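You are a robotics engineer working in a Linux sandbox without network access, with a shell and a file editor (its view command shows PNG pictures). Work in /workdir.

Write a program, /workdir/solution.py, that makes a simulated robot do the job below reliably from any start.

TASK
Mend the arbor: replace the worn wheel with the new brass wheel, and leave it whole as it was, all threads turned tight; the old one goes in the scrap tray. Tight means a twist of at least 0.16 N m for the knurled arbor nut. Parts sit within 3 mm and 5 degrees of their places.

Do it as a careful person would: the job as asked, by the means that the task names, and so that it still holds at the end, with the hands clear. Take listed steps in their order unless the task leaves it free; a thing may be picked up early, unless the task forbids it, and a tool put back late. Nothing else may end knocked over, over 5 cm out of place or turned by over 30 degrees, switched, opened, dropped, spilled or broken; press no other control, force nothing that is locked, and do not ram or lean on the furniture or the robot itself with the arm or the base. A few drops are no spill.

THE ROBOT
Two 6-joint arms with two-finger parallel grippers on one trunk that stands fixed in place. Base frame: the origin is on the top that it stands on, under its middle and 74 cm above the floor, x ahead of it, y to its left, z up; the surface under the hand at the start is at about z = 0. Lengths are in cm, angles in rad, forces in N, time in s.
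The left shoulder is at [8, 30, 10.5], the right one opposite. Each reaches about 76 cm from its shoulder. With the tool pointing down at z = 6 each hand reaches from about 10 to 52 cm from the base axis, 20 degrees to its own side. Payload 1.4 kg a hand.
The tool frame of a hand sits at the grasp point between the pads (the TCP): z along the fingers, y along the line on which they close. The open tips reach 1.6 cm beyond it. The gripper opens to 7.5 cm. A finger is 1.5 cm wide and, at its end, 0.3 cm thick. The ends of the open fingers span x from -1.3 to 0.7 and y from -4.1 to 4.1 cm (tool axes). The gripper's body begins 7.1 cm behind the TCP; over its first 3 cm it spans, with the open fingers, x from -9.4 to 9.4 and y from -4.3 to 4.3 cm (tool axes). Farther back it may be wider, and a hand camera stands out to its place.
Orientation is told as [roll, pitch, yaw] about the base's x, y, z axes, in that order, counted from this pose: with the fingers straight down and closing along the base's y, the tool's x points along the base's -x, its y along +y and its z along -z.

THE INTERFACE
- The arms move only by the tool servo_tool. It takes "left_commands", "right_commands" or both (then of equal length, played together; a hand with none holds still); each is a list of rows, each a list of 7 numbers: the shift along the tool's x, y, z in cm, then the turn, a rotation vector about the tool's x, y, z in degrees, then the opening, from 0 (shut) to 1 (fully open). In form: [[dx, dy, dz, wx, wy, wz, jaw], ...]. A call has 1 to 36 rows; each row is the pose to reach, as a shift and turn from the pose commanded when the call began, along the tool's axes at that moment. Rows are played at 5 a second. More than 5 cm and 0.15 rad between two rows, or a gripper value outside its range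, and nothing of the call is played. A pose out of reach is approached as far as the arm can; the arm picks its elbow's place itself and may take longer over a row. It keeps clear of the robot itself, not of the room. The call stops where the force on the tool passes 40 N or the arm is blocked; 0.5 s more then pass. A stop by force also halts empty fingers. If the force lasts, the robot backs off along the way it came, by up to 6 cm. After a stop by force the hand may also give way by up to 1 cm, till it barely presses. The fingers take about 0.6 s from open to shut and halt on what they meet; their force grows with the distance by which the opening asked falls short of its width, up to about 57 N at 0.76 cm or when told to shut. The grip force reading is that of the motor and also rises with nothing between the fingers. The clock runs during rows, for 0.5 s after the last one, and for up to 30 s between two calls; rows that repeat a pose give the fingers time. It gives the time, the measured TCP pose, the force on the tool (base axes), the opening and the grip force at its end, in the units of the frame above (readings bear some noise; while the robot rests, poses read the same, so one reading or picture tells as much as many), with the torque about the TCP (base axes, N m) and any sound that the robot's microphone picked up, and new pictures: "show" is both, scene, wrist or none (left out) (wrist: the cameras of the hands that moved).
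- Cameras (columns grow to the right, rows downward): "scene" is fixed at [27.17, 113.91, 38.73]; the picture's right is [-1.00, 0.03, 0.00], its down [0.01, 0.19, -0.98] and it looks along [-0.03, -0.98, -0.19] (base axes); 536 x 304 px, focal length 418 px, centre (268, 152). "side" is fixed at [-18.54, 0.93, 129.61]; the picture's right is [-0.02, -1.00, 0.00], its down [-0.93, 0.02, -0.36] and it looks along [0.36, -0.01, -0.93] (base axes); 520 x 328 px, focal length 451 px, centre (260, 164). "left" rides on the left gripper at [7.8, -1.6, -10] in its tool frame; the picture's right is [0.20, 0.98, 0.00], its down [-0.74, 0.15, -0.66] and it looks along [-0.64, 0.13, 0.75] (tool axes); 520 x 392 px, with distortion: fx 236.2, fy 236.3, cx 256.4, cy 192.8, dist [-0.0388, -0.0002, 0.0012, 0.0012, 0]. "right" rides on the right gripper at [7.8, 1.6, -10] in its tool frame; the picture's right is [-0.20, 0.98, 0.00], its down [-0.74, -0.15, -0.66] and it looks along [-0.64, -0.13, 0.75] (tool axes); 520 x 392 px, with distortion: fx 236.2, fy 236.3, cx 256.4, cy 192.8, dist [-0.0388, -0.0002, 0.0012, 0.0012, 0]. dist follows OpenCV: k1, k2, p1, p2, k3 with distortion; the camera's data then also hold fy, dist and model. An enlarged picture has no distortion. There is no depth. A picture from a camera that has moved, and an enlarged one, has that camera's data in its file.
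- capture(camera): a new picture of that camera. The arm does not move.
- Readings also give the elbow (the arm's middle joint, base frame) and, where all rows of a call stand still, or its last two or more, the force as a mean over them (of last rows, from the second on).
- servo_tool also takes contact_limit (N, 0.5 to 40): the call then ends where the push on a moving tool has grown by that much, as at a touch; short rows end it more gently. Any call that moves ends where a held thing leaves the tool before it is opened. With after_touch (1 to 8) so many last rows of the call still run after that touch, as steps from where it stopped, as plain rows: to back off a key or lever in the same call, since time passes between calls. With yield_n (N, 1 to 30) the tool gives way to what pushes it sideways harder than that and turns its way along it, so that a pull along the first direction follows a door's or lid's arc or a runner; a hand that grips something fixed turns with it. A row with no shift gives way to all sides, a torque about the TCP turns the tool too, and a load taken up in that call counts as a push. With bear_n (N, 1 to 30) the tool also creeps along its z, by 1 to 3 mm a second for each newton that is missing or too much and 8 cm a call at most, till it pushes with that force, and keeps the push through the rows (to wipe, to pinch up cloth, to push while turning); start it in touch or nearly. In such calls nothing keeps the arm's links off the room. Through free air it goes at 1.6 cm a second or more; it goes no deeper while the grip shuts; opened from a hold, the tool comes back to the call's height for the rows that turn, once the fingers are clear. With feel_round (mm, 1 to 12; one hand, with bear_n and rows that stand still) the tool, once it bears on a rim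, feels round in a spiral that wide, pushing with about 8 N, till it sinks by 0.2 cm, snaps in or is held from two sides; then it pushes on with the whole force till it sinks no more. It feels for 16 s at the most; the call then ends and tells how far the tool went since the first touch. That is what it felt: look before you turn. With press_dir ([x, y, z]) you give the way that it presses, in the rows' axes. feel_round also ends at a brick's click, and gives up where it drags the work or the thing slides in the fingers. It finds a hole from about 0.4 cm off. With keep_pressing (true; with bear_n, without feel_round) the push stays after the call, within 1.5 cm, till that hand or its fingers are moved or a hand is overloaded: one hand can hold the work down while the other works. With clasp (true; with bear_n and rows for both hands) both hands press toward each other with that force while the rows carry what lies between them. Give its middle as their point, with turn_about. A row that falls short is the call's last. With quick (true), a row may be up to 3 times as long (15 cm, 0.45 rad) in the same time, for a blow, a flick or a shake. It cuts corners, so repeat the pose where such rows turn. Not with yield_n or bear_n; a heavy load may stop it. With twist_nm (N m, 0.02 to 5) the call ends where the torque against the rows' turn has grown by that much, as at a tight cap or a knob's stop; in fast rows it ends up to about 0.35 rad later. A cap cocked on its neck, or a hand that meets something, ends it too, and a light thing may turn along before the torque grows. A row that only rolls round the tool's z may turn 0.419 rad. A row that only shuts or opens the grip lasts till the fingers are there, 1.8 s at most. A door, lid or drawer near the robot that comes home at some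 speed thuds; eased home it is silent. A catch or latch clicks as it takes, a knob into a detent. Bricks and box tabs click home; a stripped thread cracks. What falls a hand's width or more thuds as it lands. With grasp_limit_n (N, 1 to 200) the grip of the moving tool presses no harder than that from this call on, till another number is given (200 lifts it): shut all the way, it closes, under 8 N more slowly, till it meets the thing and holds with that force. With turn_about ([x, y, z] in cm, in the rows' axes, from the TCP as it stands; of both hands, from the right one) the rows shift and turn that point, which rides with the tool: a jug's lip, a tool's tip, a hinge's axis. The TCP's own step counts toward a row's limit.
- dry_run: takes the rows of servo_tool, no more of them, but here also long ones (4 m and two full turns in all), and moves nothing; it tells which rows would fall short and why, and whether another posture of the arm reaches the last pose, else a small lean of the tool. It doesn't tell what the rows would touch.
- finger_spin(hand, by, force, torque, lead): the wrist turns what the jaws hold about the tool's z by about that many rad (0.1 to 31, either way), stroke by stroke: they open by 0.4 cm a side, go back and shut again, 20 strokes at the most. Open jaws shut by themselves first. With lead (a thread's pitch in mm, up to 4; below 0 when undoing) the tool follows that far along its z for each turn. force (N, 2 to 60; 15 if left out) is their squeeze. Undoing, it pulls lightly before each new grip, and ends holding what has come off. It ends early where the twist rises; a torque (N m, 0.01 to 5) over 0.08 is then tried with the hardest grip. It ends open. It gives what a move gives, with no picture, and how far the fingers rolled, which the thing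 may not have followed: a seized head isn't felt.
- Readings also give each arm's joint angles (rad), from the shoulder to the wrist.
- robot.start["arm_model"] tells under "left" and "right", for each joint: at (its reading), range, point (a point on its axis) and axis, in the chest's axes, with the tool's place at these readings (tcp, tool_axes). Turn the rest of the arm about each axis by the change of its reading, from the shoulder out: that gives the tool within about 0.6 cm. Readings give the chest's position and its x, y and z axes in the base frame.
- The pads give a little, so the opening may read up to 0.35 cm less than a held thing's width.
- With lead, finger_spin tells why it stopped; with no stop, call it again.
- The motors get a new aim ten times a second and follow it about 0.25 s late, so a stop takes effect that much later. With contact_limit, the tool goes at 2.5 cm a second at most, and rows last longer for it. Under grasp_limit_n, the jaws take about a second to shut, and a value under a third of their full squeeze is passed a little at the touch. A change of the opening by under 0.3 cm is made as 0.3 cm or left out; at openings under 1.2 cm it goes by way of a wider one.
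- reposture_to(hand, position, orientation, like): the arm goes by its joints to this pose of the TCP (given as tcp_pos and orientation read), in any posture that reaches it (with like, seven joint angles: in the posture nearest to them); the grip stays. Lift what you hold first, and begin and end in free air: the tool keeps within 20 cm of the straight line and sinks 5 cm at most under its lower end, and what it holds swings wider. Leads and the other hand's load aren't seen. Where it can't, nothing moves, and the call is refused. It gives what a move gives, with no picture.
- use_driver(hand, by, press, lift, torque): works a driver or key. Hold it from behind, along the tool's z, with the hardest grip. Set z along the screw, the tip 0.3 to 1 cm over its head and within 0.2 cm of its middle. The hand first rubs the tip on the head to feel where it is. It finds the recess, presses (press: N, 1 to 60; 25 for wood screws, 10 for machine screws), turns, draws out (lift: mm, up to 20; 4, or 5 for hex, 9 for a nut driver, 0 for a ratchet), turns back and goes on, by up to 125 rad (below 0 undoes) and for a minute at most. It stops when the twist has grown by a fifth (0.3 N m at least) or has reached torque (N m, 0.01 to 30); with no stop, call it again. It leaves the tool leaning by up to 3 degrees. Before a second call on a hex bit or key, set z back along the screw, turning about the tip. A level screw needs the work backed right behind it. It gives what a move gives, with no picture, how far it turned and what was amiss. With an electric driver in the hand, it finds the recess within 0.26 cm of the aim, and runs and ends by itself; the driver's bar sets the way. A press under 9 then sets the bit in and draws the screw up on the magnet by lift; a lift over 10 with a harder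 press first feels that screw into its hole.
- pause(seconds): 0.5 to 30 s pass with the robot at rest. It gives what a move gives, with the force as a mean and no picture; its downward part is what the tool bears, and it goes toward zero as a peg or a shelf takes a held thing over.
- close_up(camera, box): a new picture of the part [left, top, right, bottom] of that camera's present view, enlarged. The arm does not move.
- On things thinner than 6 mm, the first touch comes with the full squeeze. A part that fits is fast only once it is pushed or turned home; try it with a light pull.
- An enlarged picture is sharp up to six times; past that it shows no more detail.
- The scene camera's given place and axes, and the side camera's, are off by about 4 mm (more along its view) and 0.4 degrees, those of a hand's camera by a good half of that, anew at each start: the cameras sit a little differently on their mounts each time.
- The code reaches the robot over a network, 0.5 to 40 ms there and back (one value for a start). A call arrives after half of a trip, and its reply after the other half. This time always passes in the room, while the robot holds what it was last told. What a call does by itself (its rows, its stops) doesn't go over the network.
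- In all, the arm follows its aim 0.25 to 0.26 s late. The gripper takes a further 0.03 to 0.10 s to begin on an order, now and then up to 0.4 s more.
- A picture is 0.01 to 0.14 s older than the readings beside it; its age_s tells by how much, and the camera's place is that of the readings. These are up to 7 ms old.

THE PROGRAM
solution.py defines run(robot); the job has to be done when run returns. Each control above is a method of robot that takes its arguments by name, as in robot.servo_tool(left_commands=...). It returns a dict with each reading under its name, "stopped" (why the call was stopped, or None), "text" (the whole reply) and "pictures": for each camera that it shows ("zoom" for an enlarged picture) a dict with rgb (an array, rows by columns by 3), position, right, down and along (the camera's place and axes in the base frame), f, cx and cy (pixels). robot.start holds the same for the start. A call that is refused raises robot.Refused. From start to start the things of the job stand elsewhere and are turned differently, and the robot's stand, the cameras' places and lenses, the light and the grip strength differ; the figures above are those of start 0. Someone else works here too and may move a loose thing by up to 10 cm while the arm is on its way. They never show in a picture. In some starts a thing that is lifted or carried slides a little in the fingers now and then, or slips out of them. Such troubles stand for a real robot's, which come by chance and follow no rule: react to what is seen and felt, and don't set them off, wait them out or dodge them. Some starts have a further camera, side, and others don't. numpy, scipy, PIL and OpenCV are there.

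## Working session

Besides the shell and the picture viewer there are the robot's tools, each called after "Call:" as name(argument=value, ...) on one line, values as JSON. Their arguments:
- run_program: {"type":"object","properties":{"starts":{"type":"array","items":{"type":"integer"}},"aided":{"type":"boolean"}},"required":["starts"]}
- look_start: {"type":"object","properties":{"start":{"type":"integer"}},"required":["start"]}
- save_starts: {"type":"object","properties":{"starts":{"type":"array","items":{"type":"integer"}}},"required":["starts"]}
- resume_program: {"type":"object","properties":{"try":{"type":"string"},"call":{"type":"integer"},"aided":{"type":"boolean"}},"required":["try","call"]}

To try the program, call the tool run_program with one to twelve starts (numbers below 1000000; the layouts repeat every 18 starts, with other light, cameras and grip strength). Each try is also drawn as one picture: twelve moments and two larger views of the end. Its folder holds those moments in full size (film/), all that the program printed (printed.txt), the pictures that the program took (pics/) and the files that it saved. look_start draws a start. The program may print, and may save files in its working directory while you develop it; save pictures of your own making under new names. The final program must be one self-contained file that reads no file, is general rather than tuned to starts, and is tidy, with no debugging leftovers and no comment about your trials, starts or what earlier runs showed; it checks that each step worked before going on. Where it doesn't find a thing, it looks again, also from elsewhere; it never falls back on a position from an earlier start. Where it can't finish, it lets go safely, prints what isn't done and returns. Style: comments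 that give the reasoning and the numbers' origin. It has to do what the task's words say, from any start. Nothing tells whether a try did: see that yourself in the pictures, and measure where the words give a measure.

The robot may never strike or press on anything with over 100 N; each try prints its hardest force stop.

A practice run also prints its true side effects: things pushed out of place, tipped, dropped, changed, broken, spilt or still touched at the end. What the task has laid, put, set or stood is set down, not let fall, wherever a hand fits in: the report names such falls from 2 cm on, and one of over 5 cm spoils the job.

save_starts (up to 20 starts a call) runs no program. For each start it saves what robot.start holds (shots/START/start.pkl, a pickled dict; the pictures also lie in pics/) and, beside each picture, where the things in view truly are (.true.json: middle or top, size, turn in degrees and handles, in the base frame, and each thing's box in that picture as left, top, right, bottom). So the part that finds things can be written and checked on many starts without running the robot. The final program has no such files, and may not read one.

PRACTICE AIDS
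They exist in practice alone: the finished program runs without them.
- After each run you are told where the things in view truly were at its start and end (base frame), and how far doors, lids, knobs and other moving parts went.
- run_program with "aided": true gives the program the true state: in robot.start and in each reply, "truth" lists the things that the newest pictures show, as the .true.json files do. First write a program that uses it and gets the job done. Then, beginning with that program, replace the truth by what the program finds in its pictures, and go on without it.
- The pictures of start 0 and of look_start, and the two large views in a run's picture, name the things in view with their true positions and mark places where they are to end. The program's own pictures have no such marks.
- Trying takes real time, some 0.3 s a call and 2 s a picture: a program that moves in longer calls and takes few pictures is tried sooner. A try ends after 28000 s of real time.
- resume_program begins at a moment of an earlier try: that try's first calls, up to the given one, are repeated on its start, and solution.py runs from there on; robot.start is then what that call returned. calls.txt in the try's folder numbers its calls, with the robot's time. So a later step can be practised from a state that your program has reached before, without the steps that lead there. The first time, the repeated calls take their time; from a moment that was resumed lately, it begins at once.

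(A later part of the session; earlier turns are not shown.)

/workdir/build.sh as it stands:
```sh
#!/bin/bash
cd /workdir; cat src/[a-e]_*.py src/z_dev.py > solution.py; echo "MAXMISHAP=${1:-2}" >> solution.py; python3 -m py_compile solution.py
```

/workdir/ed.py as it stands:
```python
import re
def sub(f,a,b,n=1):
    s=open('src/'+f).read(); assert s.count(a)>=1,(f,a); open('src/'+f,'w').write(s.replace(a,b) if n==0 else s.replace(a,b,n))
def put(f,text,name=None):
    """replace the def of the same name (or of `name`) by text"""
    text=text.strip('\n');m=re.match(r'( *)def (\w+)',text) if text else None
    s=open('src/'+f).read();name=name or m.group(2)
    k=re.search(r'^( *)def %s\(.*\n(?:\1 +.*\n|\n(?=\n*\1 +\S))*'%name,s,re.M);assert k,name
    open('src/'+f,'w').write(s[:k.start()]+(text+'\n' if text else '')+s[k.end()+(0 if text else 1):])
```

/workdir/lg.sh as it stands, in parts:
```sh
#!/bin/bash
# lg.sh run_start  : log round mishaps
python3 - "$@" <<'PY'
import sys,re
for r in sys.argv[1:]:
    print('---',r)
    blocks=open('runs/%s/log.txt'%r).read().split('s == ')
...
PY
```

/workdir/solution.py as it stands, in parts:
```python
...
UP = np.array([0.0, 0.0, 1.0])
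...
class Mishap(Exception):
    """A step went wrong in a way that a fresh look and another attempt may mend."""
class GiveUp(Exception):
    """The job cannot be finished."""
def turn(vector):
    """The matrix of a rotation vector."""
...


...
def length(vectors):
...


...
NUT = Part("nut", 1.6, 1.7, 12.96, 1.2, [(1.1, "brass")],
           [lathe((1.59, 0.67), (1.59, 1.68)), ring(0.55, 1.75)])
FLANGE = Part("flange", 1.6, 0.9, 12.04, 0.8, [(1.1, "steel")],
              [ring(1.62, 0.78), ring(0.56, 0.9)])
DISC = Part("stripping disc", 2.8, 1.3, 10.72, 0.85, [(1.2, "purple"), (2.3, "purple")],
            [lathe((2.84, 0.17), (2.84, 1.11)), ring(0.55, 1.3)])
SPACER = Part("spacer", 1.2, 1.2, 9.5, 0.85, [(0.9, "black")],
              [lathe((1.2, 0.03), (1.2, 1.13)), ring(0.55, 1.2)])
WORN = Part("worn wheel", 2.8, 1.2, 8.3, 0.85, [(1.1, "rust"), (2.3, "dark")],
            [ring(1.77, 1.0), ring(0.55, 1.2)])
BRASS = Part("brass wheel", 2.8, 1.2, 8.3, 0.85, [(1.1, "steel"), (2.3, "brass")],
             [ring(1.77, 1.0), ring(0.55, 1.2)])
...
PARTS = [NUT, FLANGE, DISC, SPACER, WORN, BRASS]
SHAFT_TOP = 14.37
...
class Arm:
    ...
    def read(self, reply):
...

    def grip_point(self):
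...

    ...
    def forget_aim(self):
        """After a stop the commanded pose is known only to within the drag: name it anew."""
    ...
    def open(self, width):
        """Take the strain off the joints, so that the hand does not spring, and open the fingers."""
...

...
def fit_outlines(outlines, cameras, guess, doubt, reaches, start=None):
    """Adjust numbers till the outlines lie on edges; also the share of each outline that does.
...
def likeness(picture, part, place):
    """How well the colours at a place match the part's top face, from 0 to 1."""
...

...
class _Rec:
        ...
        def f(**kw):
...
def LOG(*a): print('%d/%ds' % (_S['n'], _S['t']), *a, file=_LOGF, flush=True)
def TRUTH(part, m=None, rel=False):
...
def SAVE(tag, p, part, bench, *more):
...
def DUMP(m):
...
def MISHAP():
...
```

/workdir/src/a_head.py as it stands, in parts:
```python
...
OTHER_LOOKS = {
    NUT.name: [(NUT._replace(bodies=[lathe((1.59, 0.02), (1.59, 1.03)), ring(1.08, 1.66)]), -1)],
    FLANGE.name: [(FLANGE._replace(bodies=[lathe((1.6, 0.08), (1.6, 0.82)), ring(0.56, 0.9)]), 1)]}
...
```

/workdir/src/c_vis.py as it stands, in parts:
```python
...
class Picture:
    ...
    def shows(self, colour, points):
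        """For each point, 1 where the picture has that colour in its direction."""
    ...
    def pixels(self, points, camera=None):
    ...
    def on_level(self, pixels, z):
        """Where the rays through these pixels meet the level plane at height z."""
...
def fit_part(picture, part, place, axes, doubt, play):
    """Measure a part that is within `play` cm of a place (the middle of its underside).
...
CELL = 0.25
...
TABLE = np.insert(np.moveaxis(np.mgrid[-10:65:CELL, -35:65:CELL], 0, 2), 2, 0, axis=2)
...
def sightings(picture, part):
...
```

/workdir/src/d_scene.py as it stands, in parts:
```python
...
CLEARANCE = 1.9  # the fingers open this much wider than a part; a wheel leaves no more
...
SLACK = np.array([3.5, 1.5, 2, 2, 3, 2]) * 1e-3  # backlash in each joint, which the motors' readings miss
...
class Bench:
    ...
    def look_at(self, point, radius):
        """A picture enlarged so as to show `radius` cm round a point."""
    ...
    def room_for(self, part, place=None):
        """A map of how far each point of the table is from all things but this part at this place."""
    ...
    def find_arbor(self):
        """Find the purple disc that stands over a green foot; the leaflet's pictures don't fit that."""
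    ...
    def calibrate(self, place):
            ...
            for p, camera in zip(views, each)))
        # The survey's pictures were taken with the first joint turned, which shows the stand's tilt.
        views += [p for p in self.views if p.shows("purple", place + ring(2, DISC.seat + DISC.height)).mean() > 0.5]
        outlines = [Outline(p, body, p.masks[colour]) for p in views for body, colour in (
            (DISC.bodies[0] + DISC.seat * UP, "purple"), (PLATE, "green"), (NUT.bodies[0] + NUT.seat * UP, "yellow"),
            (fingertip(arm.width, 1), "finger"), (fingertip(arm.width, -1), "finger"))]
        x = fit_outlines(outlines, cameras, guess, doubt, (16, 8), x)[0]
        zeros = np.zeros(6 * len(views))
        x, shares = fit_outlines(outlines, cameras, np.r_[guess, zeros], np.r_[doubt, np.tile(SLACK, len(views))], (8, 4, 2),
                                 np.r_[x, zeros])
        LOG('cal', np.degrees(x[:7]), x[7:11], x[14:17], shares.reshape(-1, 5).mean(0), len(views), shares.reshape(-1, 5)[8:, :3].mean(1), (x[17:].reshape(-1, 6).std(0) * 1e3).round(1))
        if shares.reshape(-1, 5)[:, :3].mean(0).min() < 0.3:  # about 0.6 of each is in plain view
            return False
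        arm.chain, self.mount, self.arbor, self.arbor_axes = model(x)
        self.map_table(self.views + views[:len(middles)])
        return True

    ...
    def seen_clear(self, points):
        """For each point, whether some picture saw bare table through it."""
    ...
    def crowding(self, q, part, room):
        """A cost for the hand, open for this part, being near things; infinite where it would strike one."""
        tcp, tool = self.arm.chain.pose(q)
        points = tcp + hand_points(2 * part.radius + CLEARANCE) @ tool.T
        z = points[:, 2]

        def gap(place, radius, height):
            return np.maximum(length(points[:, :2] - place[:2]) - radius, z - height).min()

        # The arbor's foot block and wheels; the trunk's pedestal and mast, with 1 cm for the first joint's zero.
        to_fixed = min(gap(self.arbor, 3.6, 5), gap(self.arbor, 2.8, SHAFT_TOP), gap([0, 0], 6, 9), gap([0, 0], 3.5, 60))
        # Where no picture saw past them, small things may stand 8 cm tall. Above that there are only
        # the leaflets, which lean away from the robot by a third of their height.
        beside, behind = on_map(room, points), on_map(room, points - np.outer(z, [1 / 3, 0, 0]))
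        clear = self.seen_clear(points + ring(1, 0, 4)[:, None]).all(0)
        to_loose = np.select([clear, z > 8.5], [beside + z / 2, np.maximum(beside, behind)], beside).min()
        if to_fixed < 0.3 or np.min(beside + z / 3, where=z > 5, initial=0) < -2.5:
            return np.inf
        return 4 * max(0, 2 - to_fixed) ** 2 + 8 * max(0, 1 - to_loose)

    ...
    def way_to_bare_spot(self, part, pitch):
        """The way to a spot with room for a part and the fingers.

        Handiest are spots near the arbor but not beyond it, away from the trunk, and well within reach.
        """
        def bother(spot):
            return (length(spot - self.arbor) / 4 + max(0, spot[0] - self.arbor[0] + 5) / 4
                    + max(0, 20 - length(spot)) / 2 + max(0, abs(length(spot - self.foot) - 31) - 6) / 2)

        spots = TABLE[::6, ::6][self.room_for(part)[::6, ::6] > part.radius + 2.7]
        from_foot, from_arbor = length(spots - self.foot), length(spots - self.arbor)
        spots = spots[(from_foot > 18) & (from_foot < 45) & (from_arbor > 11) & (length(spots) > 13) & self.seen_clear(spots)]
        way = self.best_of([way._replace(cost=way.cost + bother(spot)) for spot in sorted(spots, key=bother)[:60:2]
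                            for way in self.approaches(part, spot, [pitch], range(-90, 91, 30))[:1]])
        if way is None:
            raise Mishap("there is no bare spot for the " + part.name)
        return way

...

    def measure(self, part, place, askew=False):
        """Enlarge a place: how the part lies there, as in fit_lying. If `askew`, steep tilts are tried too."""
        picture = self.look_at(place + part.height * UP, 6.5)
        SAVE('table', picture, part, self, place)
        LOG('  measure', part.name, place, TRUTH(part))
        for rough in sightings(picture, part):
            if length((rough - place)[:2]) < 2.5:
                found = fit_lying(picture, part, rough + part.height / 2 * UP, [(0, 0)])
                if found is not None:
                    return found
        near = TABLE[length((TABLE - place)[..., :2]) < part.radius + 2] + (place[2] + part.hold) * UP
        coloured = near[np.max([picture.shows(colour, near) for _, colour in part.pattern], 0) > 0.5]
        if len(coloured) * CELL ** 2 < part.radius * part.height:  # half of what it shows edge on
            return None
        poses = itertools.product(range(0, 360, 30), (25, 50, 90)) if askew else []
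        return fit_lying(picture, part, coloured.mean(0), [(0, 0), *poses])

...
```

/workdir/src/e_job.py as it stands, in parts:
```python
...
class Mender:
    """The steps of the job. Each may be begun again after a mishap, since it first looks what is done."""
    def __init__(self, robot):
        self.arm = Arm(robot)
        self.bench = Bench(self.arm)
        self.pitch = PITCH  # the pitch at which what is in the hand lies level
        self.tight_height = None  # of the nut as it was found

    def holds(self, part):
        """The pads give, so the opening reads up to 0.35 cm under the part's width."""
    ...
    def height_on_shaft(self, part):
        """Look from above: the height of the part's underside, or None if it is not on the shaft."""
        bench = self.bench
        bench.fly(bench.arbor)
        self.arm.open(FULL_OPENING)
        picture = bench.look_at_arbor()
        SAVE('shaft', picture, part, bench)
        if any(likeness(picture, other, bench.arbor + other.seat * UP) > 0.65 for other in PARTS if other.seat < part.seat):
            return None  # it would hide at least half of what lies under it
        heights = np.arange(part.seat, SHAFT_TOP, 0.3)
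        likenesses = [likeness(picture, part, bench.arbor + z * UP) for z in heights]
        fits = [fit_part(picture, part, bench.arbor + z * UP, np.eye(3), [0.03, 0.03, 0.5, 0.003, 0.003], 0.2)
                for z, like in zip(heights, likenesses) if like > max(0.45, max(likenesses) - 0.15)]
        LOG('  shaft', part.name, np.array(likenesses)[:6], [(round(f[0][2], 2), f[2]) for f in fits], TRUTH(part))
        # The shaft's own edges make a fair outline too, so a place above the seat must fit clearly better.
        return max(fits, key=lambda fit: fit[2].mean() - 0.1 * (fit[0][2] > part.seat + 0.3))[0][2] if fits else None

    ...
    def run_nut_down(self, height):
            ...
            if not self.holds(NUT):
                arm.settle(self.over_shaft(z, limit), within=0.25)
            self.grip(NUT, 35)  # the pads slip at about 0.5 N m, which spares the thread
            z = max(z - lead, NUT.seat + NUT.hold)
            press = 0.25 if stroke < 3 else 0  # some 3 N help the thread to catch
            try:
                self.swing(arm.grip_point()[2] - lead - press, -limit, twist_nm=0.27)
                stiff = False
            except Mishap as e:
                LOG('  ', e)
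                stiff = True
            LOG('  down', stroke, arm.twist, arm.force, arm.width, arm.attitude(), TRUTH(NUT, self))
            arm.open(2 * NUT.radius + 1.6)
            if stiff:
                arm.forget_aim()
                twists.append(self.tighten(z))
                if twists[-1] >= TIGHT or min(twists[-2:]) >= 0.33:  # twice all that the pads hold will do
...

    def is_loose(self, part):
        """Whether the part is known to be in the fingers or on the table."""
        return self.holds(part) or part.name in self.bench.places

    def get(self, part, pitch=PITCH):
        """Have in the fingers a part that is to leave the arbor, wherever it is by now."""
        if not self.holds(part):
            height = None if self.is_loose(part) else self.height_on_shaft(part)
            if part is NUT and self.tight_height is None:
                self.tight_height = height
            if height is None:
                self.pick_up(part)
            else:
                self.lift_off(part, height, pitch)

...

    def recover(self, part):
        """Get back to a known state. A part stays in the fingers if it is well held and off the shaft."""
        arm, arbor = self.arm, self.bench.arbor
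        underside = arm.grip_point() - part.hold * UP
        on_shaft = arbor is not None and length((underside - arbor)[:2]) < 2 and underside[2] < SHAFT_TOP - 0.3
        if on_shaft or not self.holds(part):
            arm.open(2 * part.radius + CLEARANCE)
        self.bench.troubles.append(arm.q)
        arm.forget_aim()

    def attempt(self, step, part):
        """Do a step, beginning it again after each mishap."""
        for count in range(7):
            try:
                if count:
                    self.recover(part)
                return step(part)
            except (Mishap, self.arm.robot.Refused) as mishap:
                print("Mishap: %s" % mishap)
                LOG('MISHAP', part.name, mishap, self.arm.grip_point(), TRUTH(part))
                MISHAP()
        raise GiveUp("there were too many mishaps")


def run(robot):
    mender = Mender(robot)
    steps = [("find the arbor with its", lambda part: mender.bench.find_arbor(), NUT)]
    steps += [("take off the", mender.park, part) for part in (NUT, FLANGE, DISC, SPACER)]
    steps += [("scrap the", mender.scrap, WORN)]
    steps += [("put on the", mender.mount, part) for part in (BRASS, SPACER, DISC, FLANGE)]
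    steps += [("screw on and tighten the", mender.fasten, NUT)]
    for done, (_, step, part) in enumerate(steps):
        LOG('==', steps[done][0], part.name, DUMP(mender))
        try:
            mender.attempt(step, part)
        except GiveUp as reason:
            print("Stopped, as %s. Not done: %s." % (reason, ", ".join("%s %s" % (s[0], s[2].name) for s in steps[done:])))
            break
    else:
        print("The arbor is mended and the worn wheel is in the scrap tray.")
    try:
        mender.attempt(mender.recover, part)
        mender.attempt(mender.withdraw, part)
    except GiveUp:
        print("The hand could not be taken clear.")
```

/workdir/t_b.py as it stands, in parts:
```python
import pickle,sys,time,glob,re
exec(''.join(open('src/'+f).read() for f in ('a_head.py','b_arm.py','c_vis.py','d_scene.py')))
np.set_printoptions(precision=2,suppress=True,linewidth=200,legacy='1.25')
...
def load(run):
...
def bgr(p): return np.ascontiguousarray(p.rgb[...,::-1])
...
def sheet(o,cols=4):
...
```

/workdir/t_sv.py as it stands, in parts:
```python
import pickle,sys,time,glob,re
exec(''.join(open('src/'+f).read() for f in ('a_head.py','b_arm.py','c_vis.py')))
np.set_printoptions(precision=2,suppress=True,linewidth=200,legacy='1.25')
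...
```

```bash
cd /workdir && python3 - <<'E'
from ed import *
put('c_vis.py','''
def fit_lying(picture, part, middle, askew):
    """How a part lies whose middle is seen near this point: its place and its axis, or None.

    With `askew`, tilts to all sides are tried unless it plainly lies level. The place of a tilted
    part is that of a level one which would be pinched at the same point.
    """
    def rest(axis):
        """How far the lowest point lies under the middle."""
        return part.radius * length(axis[:2]) + part.height / 2 * abs(axis[2])

    # The right part has edges along 0.9 of its rim, other things along half of it. The wheels'
    # colours leave less doubt.
    fair, plain = (0.58, 0.58) if part.radius > 2 else (0.7, 0.8)
    fits = []
    for direction, tilt in [(0, 0), *itertools.product(range(0, 360, 30), (25, 50, 90))]:
        if tilt and not askew:
            break
        axes = turn(np.radians(direction) * UP) @ turn([0, np.radians(tilt), 0])
        guess = picture.on_level(picture.pixels(middle), rest(axes[:, 2])) - part.height / 2 * axes[:, 2]
        if axes[:, 2] @ (picture.eye - guess) < -2:  # only the face toward the camera shows its bore
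            continue
        for shape, side in [(part, 1)] + OTHER_LOOKS.get(part.name, []):
            place, axis, shares = fit_part(picture, shape, guess, axes, [1, 1, 1, 0.2, 0.2], 0.7)
            centre = place + part.height / 2 * axis
            axis = UP if length(axis[:2]) < 0.14 else axis  # a level part measures up to 0.1 off
            lowest = centre[2] - rest(axis)
            LOG('    fit', direction, tilt, side, place, axis, shares, round(lowest, 2)) if not tilt else 0
            if shares[0] > fair and -1.5 < lowest < 2:
                merit = shares[0] + 0.4 * shares[1] - 0.3 * abs(lowest) + 0.1 * axis[2]
                fits.append((merit, centre, side * axis))
                askew = askew and (tilt or shares[0] < plain)
    if not fits:
        return None
    _, centre, axis = max(fits, key=lambda fit: fit[0])
    LOG('    best', *[(round(f[0], 2), f[1], f[2]) for f in sorted(fits, key=lambda f: -f[0])[:3]]) if len(fits) > 1 else 0
    if centre[2] < rest(axis) + 0.35:  # size tells distance no better than that, so it lies on the table
        centre = picture.on_level(picture.pixels(centre), rest(axis))
    pinch = centre + (part.hold - part.height / 2) * axis
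    return np.r_[pinch[:2], max(pinch[2], 0.8) - part.hold], axis
''')
put('d_scene.py','''
    def measure(self, part, place, askew=False):
        """Enlarge a place: how the part lies there, as in fit_lying."""
        picture = self.look_at(place + part.height * UP, 6.5)
        SAVE('table', picture, part, self, place)
        LOG('  measure', part.name, place, TRUTH(part))
        middles = [rough + part.height / 2 * UP for rough in sightings(picture, part)
                   if length((rough - place)[:2]) < 2.5]
        near = TABLE[length((TABLE - place)[..., :2]) < part.radius + 2] + (place[2] + part.hold) * UP
        coloured = near[np.max([picture.shows(colour, near) for _, colour in part.pattern], 0) > 0.5]
        if len(coloured) * CELL ** 2 > part.radius * part.height:  # half of what it shows edge on
            middles.append(coloured.mean(0))
        return next(filter(None, (fit_lying(picture, part, middle, askew) for middle in middles)), None)
''')
put('e_job.py','''
    def recover(self, part):
        """Get back to a known state. A part stays in the fingers if it is well held and off the shaft."""
        arm, arbor = self.arm, self.bench.arbor
        underside = arm.grip_point() - part.hold * UP
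        on_shaft = arbor is not None and length((underside - arbor)[:2]) < 2 and underside[2] < SHAFT_TOP - 0.3
        if on_shaft or not self.holds(part):
            arm.open(2 * part.radius + CLEARANCE)
        self.bench.troubles.append(arm.q)
        arm.forget_aim()
        self.upset = False
''')
put('e_job.py','''
    def attempt(self, step, part):
        """Do a step, beginning it again after each mishap."""
        for _ in range(10):
            try:
                if self.upset:
                    self.recover(part)
                return step(part)
            except (Mishap, self.arm.robot.Refused) as mishap:
                print("Mishap: %s" % mishap)
                self.upset = True
                LOG('MISHAP', part.name, mishap, self.arm.grip_point(), TRUTH(part))
                MISHAP()
        raise GiveUp("there were too many mishaps")
''')
sub('e_job.py','''        self.tight_height = None  # of the nut as it was found
''','''        self.tight_height = None  # of the nut as it was found
        self.upset = False  # whether a mishap has left the hand in an unknown state
''')
sub('e_job.py','''            if part is NUT and self.tight_height is None:
                self.tight_height = height
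''','')
sub('e_job.py','''    def is_loose(self, part):''','''    def inspect(self, nut):
        """Find the arbor, and note how high its nut sits when tight."""
        if self.bench.arbor is None:
            self.bench.find_arbor()
        self.tight_height = self.height_on_shaft(nut)
        if self.tight_height is None:
            raise Mishap("the nut is not seen on the arbor")

    def is_loose(self, part):''')
s=open('src/e_job.py').read();s=s[:s.index('def run(robot)')]+'''def run(robot):
    mender = Mender(robot)
    to_do = [("find", mender.inspect, NUT)]
    to_do += [("take off", mender.park, part) for part in (NUT, FLANGE, DISC, SPACER)]
    to_do += [("scrap", mender.scrap, WORN)]
    to_do += [("put on", mender.mount, part) for part in (BRASS, SPACER, DISC, FLANGE)]
    to_do += [("screw on and tighten", mender.fasten, NUT)]
    try:
        while to_do:
            _, step, part = to_do[0]
            LOG('==', to_do[0][0], part.name, DUMP(mender))
            mender.attempt(step, part)
            del to_do[0]
        print("The arbor is mended and the worn wheel is in the scrap tray.")
    except GiveUp as reason:
        print("Stopped, as %s. Not done:" % reason, ", ".join(verb + " the " + each.name for verb, _, each in to_do))
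    try:
        mender.attempt(mender.withdraw, part)
    except GiveUp:
        print("The hand could not be taken clear.")
'''
open('src/e_job.py','w').write(s)
E
cat > final.sh <<'E'
#!/bin/bash
cd /workdir; python3 - <<'PY'
import re,glob
s='\n\n\n'.join(open(f).read().strip('\n') for f in sorted(glob.glob('src/[a-e]_*.py')))+'\n'
s=re.sub(r'^ *(LOG|SAVE|MISHAP|DUMP)\(.*\n','',s,flags=re.M).replace('except Mishap as e:','except Mishap:')
open('solution.py','w').write(s)
assert not re.search(r'LOG\(|TRUTH|SAVE\(|DUMP',s)
for i,l in enumerate(s.split('\n')):
    if len(l)>120:print('long',i+1,l[:60])
print(s.count('\n'),'lines')
PY
python3 -m py_compile solution.py; python3 -m pyflakes solution.py 2>/dev/null
E
chmod +x final.sh; ./final.sh; grep -h MISHAP runs/019*/log.txt runs/021*/log.txt runs/017*/log.txt | cut -c1-220
```

```text
long 734         x, shares = fit_outlines(outlines, cameras, np.r_[gu
long 768         to_fixed = min(gap(self.arbor, 3.6, 5), gap(self.arb
long 830         spots = spots[(from_foot > 18) & (from_foot < 45) & 
long 953         if any(likeness(picture, other, bench.arbor + other.
1346 lines
399/650s MISHAP nut the fingers closed to 0.0 cm, not on the nut [25.18 65.18  2.42] T[28.   31.7   0.05] y47 t0
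416/672s MISHAP nut the fingers closed to 0.0 cm, not on the nut [25.28 65.18  2.43] T[28.   31.7   0.05] y47 t0
433/693s MISHAP nut the fingers closed to 0.0 cm, not on the nut [23.67 64.68  1.29] T[28.   31.7   0.05] y47 t0
451/721s MISHAP nut the nut slipped [24.19 64.88  3.11] T[28.   31.7   0.05] y47 t0
469/749s MISHAP nut the nut slipped [23.7  64.83  2.87] T[28.   31.7   0.05] y47 t0
235/418s MISHAP spacer stopped in row 6 (left hand): the held thing left the tool; the commanded pose is now the measured one [22.69 11.78  4.46] T[21.  13.1  0. ] y-133 t0
251/439s MISHAP spacer the fingers closed to 1.0 cm, not on the spacer [32.71  4.38 10.68] 
267/458s MISHAP spacer the fingers closed to 1.0 cm, not on the spacer [32.68  4.33 11.54] 
283/478s MISHAP spacer the fingers closed to 1.0 cm, not on the spacer [32.73  4.33 10.77] 
300/498s MISHAP spacer the fingers closed to 1.0 cm, not on the spacer [32.58  4.32 10.66] 
217/418s MISHAP worn wheel stopped in row 1 (left hand): the held thing left the tool; the commanded pose is now the measured one [26.14  5.38 12.92] T[26.5  5.   8.3] y-83 t0
302/527s MISHAP spacer a pose was out of reach [9.22 3.39 2.25] T[9.7 2.9 0. ] y-121 t0
341/572s MISHAP spacer a pose was out of reach [9.19 3.43 1.79] T[9.7 2.9 0. ] y-121 t0
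380/616s MISHAP spacer a pose was out of reach [9.18 3.3  2.07] T[9.7 2.9 0. ] y-121 t0
417/660s MISHAP spacer a pose was out of reach [9.34 3.34 1.78] T[9.7 2.9 0. ] y-121 t0
377/635s MISHAP nut stopped in row 12 (left hand): the held thing left the tool; the commanded pose is now the measured one [32.29 11.02 15.05] T[31.5  10.   13.85] y10 t0
284/497s MISHAP brass wheel stopped in row 1 (left hand): the held thing left the tool; the commanded pose is now the measured one [11.3   1.45  1.88] T[9.9 2.8 0. ] y97 t1
324/546s MISHAP brass wheel the fingers closed to 0.0 cm, not on the brass wheel [8.71 4.63 1.64] T[6.3 7.3 0.1] y96 t5
362/594s MISHAP brass wheel a pose was out of reach [6.97 8.16 0.9 ] T[6.3 7.4 0. ] y95 t0
367/599s MISHAP brass wheel a pose is beyond the arm's joints [7.03 8.3  0.92] T[6.3 7.4 0. ] y95 t0
372/604s MISHAP brass wheel a pose is beyond the arm's joints [7.07 8.33 0.92] T[6.3 7.4 0. ] y95 t0
144/301s MISHAP flange a pose was out of reach [ 7.99 -1.73  1.55] T[ 8.4  -1.5   0.75] y-165 t1
155/316s MISHAP flange a pose was out of reach [ 8.   -1.72  1.6 ] T[ 8.4  -1.5   0.75] y-165 t1
166/332s MISHAP flange a pose was out of reach [ 8.05 -1.63  1.46] T[ 8.4  -1.4   0.55] y-165 t1
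177/347s MISHAP flange a pose was out of reach [ 8.   -1.7   1.76] T[ 8.4  -1.5   0.95] y-165 t1
188/363s MISHAP flange a pose was out of reach [ 8.   -1.69  1.82] T[ 8.4  -1.5   0.95] y-165 t1
144/296s MISHAP flange stopped in row 6 (left hand): the held thing left the tool; the commanded pose is now the measured one [18.2  -0.38 17.42] T[20.6   0.4   0.05] y-120 t0
```

```bash
cd /workdir && python3 - <<'E'
from ed import *
sub('d_scene.py','''        x, shares = fit_outlines(outlines, cameras, np.r_[guess, zeros], np.r_[doubt, np.tile(SLACK, len(views))], (8, 4, 2),
                                 np.r_[x, zeros])
''','''        x, shares = fit_outlines(outlines, cameras, np.r_[guess, zeros], np.r_[doubt, np.tile(SLACK, len(views))],
                                 (8, 4, 2), np.r_[x, zeros])
''')
sub('d_scene.py','''gap(self.arbor, 2.8, SHAFT_TOP), gap([0, 0], 6, 9)''','''gap(self.arbor, 2.8, SHAFT_TOP),
                       gap([0, 0], 6, 9)''')
sub('d_scene.py','''        spots = spots[(from_foot > 18) & (from_foot < 45) & (from_arbor > 11) & (length(spots) > 13) & self.seen_clear(spots)]
''','''        handy = (from_foot > 18) & (from_foot < 45) & (from_arbor > 11) & (length(spots) > 13)
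        spots = spots[handy & self.seen_clear(spots)]
''')
sub('e_job.py','''        if any(likeness(picture, other, bench.arbor + other.seat * UP) > 0.65 for other in PARTS if other.seat < part.seat):
''','''        under = [other for other in PARTS if other.seat < part.seat]
        if any(likeness(picture, other, bench.arbor + other.seat * UP) > 0.65 for other in under):
''')
E
./final.sh; cp solution.py old/final_c5a.py; ./build.sh 6
```

```text
1349 lines
```

Call:
run_program(starts=[20,21,25,27,30,34,18,19], aided=true)

```text
start 20: the simulator could not run this start; take another

start 21: the program ran to its end; ended at 1020 s after 584 calls; force stops 0; side effects: none; picture: runs/023_start21/film.png
truly, at the start (base frame, cm): steel wire wheel middle [31.5, 5.0, 6.5], turned -90.0 degrees; brass wheel middle [10.9, 1.5, 0.6], turned 103.0 degrees; stripping disc middle [31.5, 5.0, 11.4], turned -90.0 degrees; arbor flange middle [31.5, 5.0, 12.5], turned -90.0 degrees; knurled arbor nut middle [31.5, 5.0, 13.8], turned -90.0 degrees; worn wheel middle [31.5, 5.0, 8.9], turned -90.0 degrees; scrap top [35.1, -16.5, 0.4], turned -67.0 degrees; pedal body middle [40.5, 30.5, 3.9], turned -90.0 degrees; pedal dust cap middle [32.5, 28.2, 1.1], turned -90.0 degrees; knurled axle nut middle [32.5, 34.5, 0.6], turned -90.0 degrees; small green bearing middle [26.0, 34.5, 1.7], turned -90.0 degrees; scrap tray middle [35.1, -16.5, 1.4], turned -67.0 degrees; large red bearing middle [26.0, 40.0, 1.7], turned -90.0 degrees; pedal reflector middle [26.0, 45.6, 3.7], turned -90.0 degrees; pedal reflector middle [26.0, 49.2, 3.7], turned -90.0 degrees; pedal parts board middle [26.0, 51.0, 1.2], turned -90.0 degrees
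truly, at the end (base frame, cm): steel wire wheel middle [31.5, 5.0, 6.5], turned -90.0 degrees; brass wheel middle [31.5, 5.0, 8.9], turned -128.0 degrees; stripping disc middle [31.5, 5.0, 11.4], turned -85.0 degrees; arbor flange middle [31.5, 5.0, 12.5], turned -83.0 degrees; knurled arbor nut middle [31.5, 5.0, 13.8], turned -23.0 degrees; worn wheel middle [35.3, -16.3, 1.0], turned -89.0 degrees; scrap top [35.1, -16.5, 0.4], turned -67.0 degrees; scrap tray middle [35.1, -16.5, 1.4], turned -67.0 degrees; small green bearing middle [26.0, 34.5, 1.7], turned -90.0 degrees; pedal dust cap middle [32.5, 28.2, 1.1], turned -90.0 degrees; pedal body middle [40.5, 30.5, 3.9], turned -90.0 degrees; knurled axle nut middle [32.5, 34.5, 0.6], turned -90.0 degrees; large red bearing middle [26.0, 40.0, 1.7], turned -90.0 degrees; pedal reflector middle [26.0, 45.6, 3.7], turned -90.0 degrees; pedal reflector middle [26.0, 49.2, 3.7], turned -90.0 degrees; pedal parts board middle [26.0, 51.0, 1.2], turned -90.0 degrees
The arbor is mended and the worn wheel is in the scrap tray.

start 25: the program ran to its end; ended at 905 s after 485 calls; force stops 0; side effects: none; picture: runs/023_start25/film.png
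truly, at the start (base frame, cm): arbor flange middle [31.5, 10.0, 5.5], turned -90.0 degrees; steel wire wheel middle [31.5, 10.0, 6.5], turned -90.0 degrees; arbor spacer middle [31.5, 10.0, 7.7], turned -90.0 degrees; brass wheel middle [22.9, 29.0, 0.6], turned -26.0 degrees; arbor spacer middle [31.5, 10.0, 10.1], turned -90.0 degrees; stripping disc middle [31.5, 10.0, 11.4], turned -90.0 degrees; arbor flange middle [31.5, 10.0, 12.5], turned -90.0 degrees; knurled arbor nut middle [31.5, 10.0, 13.8], turned -90.0 degrees; worn wheel middle [31.5, 10.0, 8.9], turned -90.0 degrees; scrap top [21.9, -6.5, 0.4], turned -89.0 degrees; pedal body middle [40.5, 35.5, 3.9], turned -90.0 degrees; pedal dust cap middle [32.5, 33.2, 1.1], turned -90.0 degrees; knurled axle nut middle [32.5, 39.5, 0.6], turned -90.0 degrees; small green bearing middle [26.0, 39.5, 1.7], turned -90.0 degrees; large red bearing middle [26.0, 45.0, 1.7], turned -90.0 degrees; pedal reflector middle [26.0, 50.6, 3.7], turned -90.0 degrees
truly, at the end (base frame, cm): arbor flange middle [31.5, 10.0, 5.5], turned -90.0 degrees; steel wire wheel middle [31.5, 10.0, 6.5], turned -90.0 degrees; arbor spacer middle [31.5, 10.0, 7.7], turned -90.0 degrees; brass wheel middle [31.5, 10.0, 8.9], turned -94.0 degrees; arbor spacer middle [31.5, 10.0, 10.1], turned -89.0 degrees; stripping disc middle [31.5, 10.0, 11.4], turned -93.0 degrees; arbor flange middle [31.5, 10.0, 12.5], turned -79.0 degrees; knurled arbor nut middle [31.5, 10.0, 13.8], turned 18.0 degrees; worn wheel middle [21.9, -6.3, 1.0], turned -178.0 degrees; scrap top [21.9, -6.5, 0.4], turned -89.0 degrees; pedal dust cap middle [32.5, 33.2, 1.1], turned -90.0 degrees; pedal body middle [40.5, 35.5, 3.9], turned -90.0 degrees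; small green bearing middle [26.0, 39.5, 1.7], turned -90.0 degrees; knurled axle nut middle [32.5, 39.5, 0.6], turned -90.0 degrees; large red bearing middle [26.0, 45.0, 1.7], turned -90.0 degrees; pedal reflector middle [26.0, 50.6, 3.7], turned -90.0 degrees
The arbor is mended and the worn wheel is in the scrap tray.

start 27: the program ran to its end; ended at 1115 s after 610 calls; force stops 1, the hardest at 42 N; side effects: none; picture: runs/023_start27/film.png
truly, at the start (base frame, cm): steel wire wheel middle [26.5, 5.0, 6.5], turned -90.0 degrees; arbor spacer middle [26.5, 5.0, 7.7], turned -90.0 degrees; brass wheel middle [16.2, 14.4, 0.6], turned 110.0 degrees; stripping disc middle [26.5, 5.0, 11.4], turned -90.0 degrees; arbor flange middle [26.5, 5.0, 12.5], turned -90.0 degrees; knurled arbor nut middle [26.5, 5.0, 13.8], turned -90.0 degrees; worn wheel middle [26.5, 5.0, 8.9], turned -90.0 degrees; scrap top [18.0, -8.3, 0.4], turned -73.0 degrees; pedal body middle [35.5, 30.5, 3.9], turned -90.0 degrees; pedal dust cap middle [27.5, 28.2, 1.1], turned -90.0 degrees; knurled axle nut middle [27.5, 34.5, 0.6], turned -90.0 degrees; small green bearing middle [21.0, 34.5, 1.7], turned -90.0 degrees; large red bearing middle [21.0, 40.0, 1.7], turned -90.0 degrees; pedal reflector middle [21.0, 45.6, 3.7], turned -90.0 degrees; pedal leaflet middle [57.4, 51.0, 13.3], turned -90.0 degrees; pedal reflector middle [21.0, 49.2, 3.7], turned -90.0 degrees
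truly, at the end (base frame, cm): steel wire wheel middle [26.5, 5.0, 6.5], turned -90.0 degrees; arbor spacer middle [26.5, 5.0, 7.7], turned -90.0 degrees; brass wheel middle [26.5, 5.0, 8.9], turned 162.0 degrees; stripping disc middle [26.5, 5.0, 11.4], turned 106.0 degrees; arbor flange middle [26.5, 5.0, 12.5], turned -87.0 degrees; knurled arbor nut middle [26.5, 5.0, 13.8], turned 25.0 degrees; worn wheel middle [18.0, -8.1, 1.0], turned -156.0 degrees; scrap top [18.0, -8.3, 0.4], turned -73.0 degrees; pedal body middle [35.5, 30.5, 3.9], turned -90.0 degrees; pedal dust cap middle [27.5, 28.2, 1.1], turned -90.0 degrees; knurled axle nut middle [27.5, 34.5, 0.6], turned -90.0 degrees; small green bearing middle [21.0, 34.5, 1.7], turned -90.0 degrees; large red bearing middle [21.0, 40.0, 1.7], turned -90.0 degrees; pedal reflector middle [21.0, 45.6, 3.7], turned -90.0 degrees; pedal reflector middle [21.0, 49.2, 3.7], turned -90.0 degrees; arbor leaflet middle [47.5, -1.2, 13.3], turned -76.0 degrees
Mishap: stopped in row 21 (left hand): the force on the tool passed its limit at 42 N (the readings are from after the stop); the commanded pose is now the measured one
Mishap: the hand met something above the stripping disc
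Mishap: the hand met something above the stripping disc
The arbor is mended and the worn wheel is in the scrap tray.

start 30: the program ran to its end; ended at 1033 s after 636 calls; force stops 0; side effects: none; picture: runs/023_start30/film.png
truly, at the start (base frame, cm): arbor flange middle [26.5, 5.0, 5.5], turned -90.0 degrees; steel wire wheel middle [26.5, 5.0, 6.5], turned -90.0 degrees; arbor spacer middle [26.5, 5.0, 7.7], turned -90.0 degrees; brass wheel middle [20.8, 17.1, 0.6], turned -137.0 degrees; arbor spacer middle [26.5, 5.0, 10.1], turned -90.0 degrees; stripping disc middle [26.5, 5.0, 11.4], turned -90.0 degrees; arbor flange middle [26.5, 5.0, 12.5], turned -90.0 degrees; knurled arbor nut middle [26.5, 5.0, 13.8], turned -90.0 degrees; worn wheel middle [26.5, 5.0, 8.9], turned -90.0 degrees; scrap top [26.3, -9.9, 0.4], turned -71.0 degrees; pedal body middle [35.5, 30.5, 3.9], turned -90.0 degrees; pedal dust cap middle [27.5, 28.2, 1.1], turned -90.0 degrees; knurled axle nut middle [27.5, 34.5, 0.6], turned -90.0 degrees; small green bearing middle [21.0, 34.5, 1.7], turned -90.0 degrees; scrap tray middle [26.3, -9.9, 1.4], turned -71.0 degrees; pedal leaflet middle [57.4, 51.0, 13.3], turned -90.0 degrees
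truly, at the end (base frame, cm): arbor flange middle [26.5, 5.0, 5.5], turned -90.0 degrees; steel wire wheel middle [26.5, 5.0, 6.5], turned -90.0 degrees; arbor spacer middle [26.5, 5.0, 7.7], turned -90.0 degrees; brass wheel middle [26.5, 5.0, 8.9], turned -129.0 degrees; arbor spacer middle [26.5, 5.0, 10.1], turned -93.0 degrees; stripping disc middle [26.5, 5.0, 11.4], turned -103.0 degrees; arbor flange middle [26.5, 5.0, 12.5], turned -103.0 degrees; knurled arbor nut middle [26.5, 5.0, 13.8], turned 37.0 degrees; worn wheel middle [26.3, -9.5, 1.0], turned -162.0 degrees; scrap top [26.3, -9.9, 0.4], turned -71.0 degrees; pedal body middle [35.5, 30.5, 3.9], turned -90.0 degrees; pedal dust cap middle [27.5, 28.2, 1.1], turned -90.0 degrees; knurled axle nut middle [27.5, 34.5, 0.6], turned -90.0 degrees; small green bearing middle [21.0, 34.5, 1.7], turned -90.0 degrees; large red bearing middle [21.0, 40.0, 1.7], turned -90.0 degrees; pedal reflector middle [21.0, 45.6, 3.7], turned -90.0 degrees
The arbor is mended and the worn wheel is in the scrap tray.

start 34: the program ran to its end; ended at 893 s after 480 calls; force stops 0; side effects: none; picture: runs/023_start34/film.png
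truly, at the start (base frame, cm): steel wire wheel middle [26.5, 5.0, 6.5], turned -90.0 degrees; brass wheel middle [35.5, 8.4, 0.6], turned -8.0 degrees; stripping disc middle [26.5, 5.0, 11.4], turned -90.0 degrees; arbor flange middle [26.5, 5.0, 12.5], turned -90.0 degrees; knurled arbor nut middle [26.5, 5.0, 13.8], turned -90.0 degrees; worn wheel middle [26.5, 5.0, 8.9], turned -90.0 degrees; scrap top [20.5, -9.7, 0.4], turned -116.0 degrees; pedal body middle [35.5, 30.5, 3.9], turned -90.0 degrees; pedal dust cap middle [27.5, 28.2, 1.1], turned -90.0 degrees; knurled axle nut middle [27.5, 34.5, 0.6], turned -90.0 degrees; small green bearing middle [21.0, 34.5, 1.7], turned -90.0 degrees; pedal leaflet middle [57.4, 51.0, 13.3], turned -90.0 degrees; arbor leaflet middle [51.5, 3.0, 13.3], turned -89.0 degrees; scrap tray middle [20.5, -9.7, 1.4], turned -116.0 degrees; pedal parts board middle [21.0, 51.0, 1.2], turned -90.0 degrees; pedal reflector middle [21.0, 56.4, 3.7], turned -90.0 degrees
truly, at the end (base frame, cm): steel wire wheel middle [26.5, 5.0, 6.5], turned -90.0 degrees; brass wheel middle [26.5, 5.0, 8.9], turned -125.0 degrees; stripping disc middle [26.5, 5.0, 11.4], turned -136.0 degrees; arbor flange middle [26.5, 5.0, 12.5], turned -90.0 degrees; knurled arbor nut middle [26.5, 5.0, 13.8], turned 28.0 degrees; worn wheel middle [20.7, -9.5, 1.0], turned -93.0 degrees; scrap top [20.5, -9.7, 0.4], turned -116.0 degrees; pedal body middle [35.5, 30.5, 3.9], turned -90.0 degrees; pedal dust cap middle [27.5, 28.2, 1.1], turned -90.0 degrees; knurled axle nut middle [27.5, 34.5, 0.6], turned -90.0 degrees; small green bearing middle [21.0, 34.5, 1.7], turned -90.0 degrees; scrap tray middle [20.5, -9.7, 1.4], turned -116.0 degrees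; pedal parts board middle [21.0, 51.0, 1.2], turned -90.0 degrees; pedal reflector middle [21.0, 56.4, 3.7], turned -90.0 degrees; arbor leaflet middle [51.5, 3.0, 13.3], turned -89.0 degrees; pedal leaflet middle [57.4, 51.0, 13.3], turned -90.0 degrees
The arbor is mended and the worn wheel is in the scrap tray.

start 18: the program ran to its end; ended at 967 s after 539 calls; force stops 0; side effects: none; picture: runs/023_start18/film.png
truly, at the start (base frame, cm): arbor flange middle [26.5, 5.0, 5.5], turned -90.0 degrees; steel wire wheel middle [26.5, 5.0, 6.5], turned -90.0 degrees; arbor spacer middle [26.5, 5.0, 7.7], turned -90.0 degrees; brass wheel middle [26.8, 19.8, 0.6], turned 10.0 degrees; arbor spacer middle [26.5, 5.0, 10.1], turned -90.0 degrees; stripping disc middle [26.5, 5.0, 11.4], turned -90.0 degrees; arbor flange middle [26.5, 5.0, 12.5], turned -90.0 degrees; knurled arbor nut middle [26.5, 5.0, 13.8], turned -90.0 degrees; worn wheel middle [26.5, 5.0, 8.9], turned -90.0 degrees; pedal body middle [35.5, 30.5, 3.9], turned -90.0 degrees; pedal dust cap middle [27.5, 28.2, 1.1], turned -90.0 degrees; scrap tray middle [31.8, -14.0, 1.4], turned -107.0 degrees; large red bearing middle [21.0, 40.0, 1.7], turned -90.0 degrees; pedal reflector middle [21.0, 45.6, 3.7], turned -90.0 degrees; pedal leaflet middle [57.4, 51.0, 13.3], turned -90.0 degrees; pedal reflector middle [21.0, 49.2, 3.7], turned -90.0 degrees
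truly, at the end (base frame, cm): arbor flange middle [26.5, 5.0, 5.5], turned -90.0 degrees; steel wire wheel middle [26.5, 5.0, 6.5], turned -90.0 degrees; arbor spacer middle [26.5, 5.0, 7.7], turned -90.0 degrees; brass wheel middle [26.5, 5.0, 8.9], turned -15.0 degrees; arbor spacer middle [26.5, 5.0, 10.1], turned -89.0 degrees; stripping disc middle [26.5, 5.0, 11.4], turned -153.0 degrees; arbor flange middle [26.5, 5.0, 12.5], turned -95.0 degrees; knurled arbor nut middle [26.5, 5.0, 13.8], turned 26.0 degrees; worn wheel middle [32.2, -14.0, 1.0], turned -83.0 degrees; pedal body middle [35.5, 30.5, 3.9], turned -90.0 degrees; pedal dust cap middle [27.5, 28.2, 1.1], turned -90.0 degrees; scrap tray middle [31.8, -14.0, 1.4], turned -107.0 degrees; large red bearing middle [21.0, 40.0, 1.7], turned -90.0 degrees; pedal reflector middle [21.0, 45.6, 3.7], turned -90.0 degrees; pedal reflector middle [21.0, 49.2, 3.7], turned -90.0 degrees; pedal reflector middle [21.0, 52.8, 3.7], turned -90.0 degrees
The arbor is mended and the worn wheel is in the scrap tray.

start 19: the program ran to its end; ended at 920 s after 503 calls; force stops 0; side effects: none; picture: runs/023_start19/film.png
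truly, at the start (base frame, cm): steel wire wheel middle [26.5, 5.0, 6.5], turned -90.0 degrees; brass wheel middle [26.5, 19.4, 0.6], turned -34.0 degrees; stripping disc middle [26.5, 5.0, 11.4], turned -90.0 degrees; knurled arbor nut middle [26.5, 5.0, 13.8], turned -90.0 degrees; worn wheel middle [26.5, 5.0, 8.9], turned -90.0 degrees; scrap top [24.9, -9.5, 0.4], turned -86.0 degrees; pedal body middle [35.5, 30.5, 3.9], turned -90.0 degrees; pedal dust cap middle [27.5, 28.2, 1.1], turned -90.0 degrees; knurled axle nut middle [27.5, 34.5, 0.6], turned -90.0 degrees; large red bearing middle [21.0, 40.0, 1.7], turned -90.0 degrees; pedal reflector middle [21.0, 45.6, 3.7], turned -90.0 degrees; scrap tray middle [24.9, -9.5, 1.4], turned -86.0 degrees; pedal leaflet middle [57.4, 51.0, 13.3], turned -90.0 degrees; pedal reflector middle [21.0, 49.2, 3.7], turned -90.0 degrees; pedal parts board middle [21.0, 51.0, 1.2], turned -90.0 degrees; pedal reflector middle [21.0, 52.8, 3.7], turned -90.0 degrees
truly, at the end (base frame, cm): steel wire wheel middle [26.5, 5.0, 6.5], turned -90.0 degrees; brass wheel middle [26.5, 5.0, 8.9], turned -73.0 degrees; stripping disc middle [26.5, 5.0, 11.4], turned -91.0 degrees; arbor flange middle [26.5, 5.0, 12.5], turned -94.0 degrees; knurled arbor nut middle [26.5, 5.0, 13.8], turned 26.0 degrees; worn wheel middle [25.2, -9.4, 1.0], turned -58.0 degrees; scrap top [24.9, -9.5, 0.4], turned -86.0 degrees; pedal body middle [35.5, 30.5, 3.9], turned -90.0 degrees; pedal dust cap middle [27.5, 28.2, 1.1], turned -90.0 degrees; knurled axle nut middle [27.5, 34.5, 0.6], turned -90.0 degrees; large red bearing middle [21.0, 40.0, 1.7], turned -90.0 degrees; pedal reflector middle [21.0, 45.6, 3.7], turned -90.0 degrees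; pedal reflector middle [21.0, 49.2, 3.7], turned -90.0 degrees; scrap tray middle [24.9, -9.5, 1.4], turned -86.0 degrees; pedal reflector middle [21.0, 52.8, 3.7], turned -90.0 degrees; pedal parts board middle [21.0, 51.0, 1.2], turned -90.0 degrees
The arbor is mended and the worn wheel is in the scrap tray.
```

```bash
cd /workdir && ./lg.sh 023_start27 023_start30 023_start18 023_start19; grep -A2 MISHAP runs/023_start27/log.txt | cut -c1-300
```

```text
--- 023_start27
== take off stripping disc 
182 attitude [27.5 47.5 0.] -30 12 12.6
189 MISHAP stripping disc stopped in row 21 left hand: the force on the tool passed its limit at 42 N the readings are from after the stop; the comman
193 attitude [27.5 47.5 0.] -60 12 12.9
200 set stripping disc [0.2 -0.4 2.1] [-11.5 2.1 22.9] T[27.9 47.3 2.6] y-59 t4
== put on stripping disc 
323 attitude [27.5 47.5 0.] -60 12 0.7
328 measure stripping disc [27.5 47.5 0.] T[26.4 47.4 0.0] y-105 t0
330 measure stripping disc [26.2 47.2 -0.] T[26.4 47.4 0.0] y-105 t0
332 MISHAP stripping disc the hand met something above the stripping disc [26.3 46.6 2.2] T[26.4 47.4 0.0] y-105 t0
370 sightings stripping disc [[26.2 47.2 0.]] new [[18.2 -9.5 0.] [27. 46. 0.]]
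371 attitude [26.2 47.2 0.] -105 12 15.6
376 measure stripping disc [26.2 47.2 0.] T[26.4 47.4 0.0] y-105 t0
378 measure stripping disc [26.1 47.2 -0.] T[26.4 47.4 0.0] y-105 t0
380 MISHAP stripping disc the hand met something above the stripping disc [26.4 46.8 4.4] T[26.4 47.4 0.0] y-105 t0
418 sightings stripping disc [[26.2 47.2 0.]] new [[18. -9.7 0.] [26.7 46. 0.]]
419 attitude [26.2 47.2 0.] 0 0 16.7
424 measure stripping disc [26.2 47.2 0.] T[26.4 47.4 0.0] y-105 t0
426 measure stripping disc [26.1 47.2 -0.] T[26.4 47.4 0.0] y-105 t0
431 gripped [-0.4 -0.1 -0.2] [1.7 0.4 2.8] 5.4 0.0
433 attitude [18.5 16. 0.] -90 0.0 11.6
440 set stripping disc [-0.2 0.3 -0.1] [-1.1 -2.4 7.9] T[18.2 16.3 0.0] y77 t1
445 attitude [18.5 16. 0.] -30 12 0.6
451 measure stripping disc [18.5 16. 0.] T[18.2 16.3 0.0] y77 t0
453 measure stripping disc [17.9 16. -0.] T[18.2 16.3 0.0] y77 t0
458 gripped [-0.0 0.0 -0.1] [-1.2 1.2 -0.5] 5.4 12.0
467 push [0. 0. 0.] 0.9 [3.3 -3.4 2.7] T[0. 0. 13.4] y106 t1
--- 023_start30
--- 023_start18
== put on stripping disc 
312 attitude [17. 11.5 0.] -60 12 0.7
317 measure stripping disc [17. 11.5 0.] T[17.5 12.2 0.0] y-157 t0
319 measure stripping disc [16.7 12.0 -0.] T[20.9 17.4 0.0] y-160 t0
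321 measure stripping disc [20.2 17.2 0.] T[20.9 17.4 0.0] y-160 t0
350 sightings stripping disc [[20.2 17.2 0.]] new [[32.7 -14.2 0.] [20.5 16.7 0.] [-1.7 -20.5 0.] [-1.5 -16. 0.]]
351 attitude [20.2 17.2 0.] -15 12 0.2
356 measure stripping disc [20.2 17.2 0.] T[20.9 17.4 0.0] y-160 t0
358 measure stripping disc [20.2 17.3 -0.] T[20.9 17.4 0.0] y-160 t0
363 gripped [0.2 -0.0 0.2] [-1.7 -0.5 -0.3] 5.3 12.0
372 push [0. 0. 0.] 0.9 [2.5 -3.8 2.1] T[0. 0. 13.3] y-153 t1
--- 023_start19
189/383s MISHAP stripping disc stopped in row 21 (left hand): the force on the tool passed its limit at 42 N (the readings are from after the stop); the commanded pose is now the measured one [27.61 46.97  5.36] T[27.6  47.2   4.65] y-30 t6
191/385s   now nutT[25.6  16.6   0.05] y70 t0 flanT[13.9   8.1   0.05] y-109 t0 striT[27.6  47.2   4.65] y-30 t6 spacT[26.5  5.   9.5] y-90 t0 wornT[26.5  5.   8.3] y-90 t0 brasT[16.2 14.4  0. ] y110 t0
191/385s ['attempt', 'park', 'lay_down', 'set_down', 'line', 'glide', '_play2', 'play']
--
332/604s MISHAP stripping disc the hand met something above the stripping disc [26.35 46.68  2.2 ] T[26.4  47.4   0.05] y-105 t0
334/607s   now nutT[25.6  16.6   0.05] y70 t0 flanT[13.9   8.1   0.05] y-109 t0 striT[26.4  47.4   0.05] y-105 t0 spacT[26.5  5.   9.5] y-91 t0 wornT[18.  -8.1  0.4] y-156 t0 brasT[26.5  5.   8.3] y162 t0
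334/607s ['attempt', 'mount', 'bring_to_shaft', 'take_level', 'pick_up']
--
380/672s MISHAP stripping disc the hand met something above the stripping disc [26.48 46.88  4.48] T[26.4  47.4   0.05] y-105 t0
382/674s   now nutT[25.6  16.6   0.05] y70 t0 flanT[13.9   8.1   0.05] y-109 t0 striT[26.4  47.4   0.05] y-105 t0 spacT[26.5  5.   9.5] y-91 t0 wornT[18.  -8.1  0.4] y-156 t0 brasT[26.5  5.   8.3] y162 t0
382/674s ['attempt', 'mount', 'bring_to_shaft', 'take_level', 'pick_up']
```

```bash
cd /workdir && cat > t_map.py <<'E'
from t_b import *
o=[]
for r in sys.argv[1:]:
    b=load(r);room=b.room_for(DISC)
    im=np.zeros(b.bare.shape+(3,),np.uint8);im[b.bare]=(90,90,90);im[room>3.9]=(0,120,160);im[room>4.3]=(0,160,160);im[room>5.5]=(0,200,0)
    for t in b.things:
        c=(np.array(t['centre'])-TABLE[0,0])/CELL;cv2.circle(im,(int(c[1]),int(c[0])),3,(0,0,255),-1)
    im=cv2.resize(im[::-1,::-1],(520,392));cv2.putText(im,r,(2,14),0,.5,(255,255,255));o.append(im)
    if len(sys.argv)==2:o+=[cv2.resize(bgr(p),(520,392)) for p in b.views[:5]]
sheet(o,3)
E
python3 t_map.py 023_start27
```

```text
Traceback (most recent call last):
  File "/workdir/t_map.py", line 7, in <module>
    c=(np.array(t['centre'])-TABLE[0,0])/CELL;cv2.circle(im,(int(c[1]),int(c[0])),3,(0,0,255),-1)
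                ~^^^^^^^^^^
KeyError: 'centre'
```

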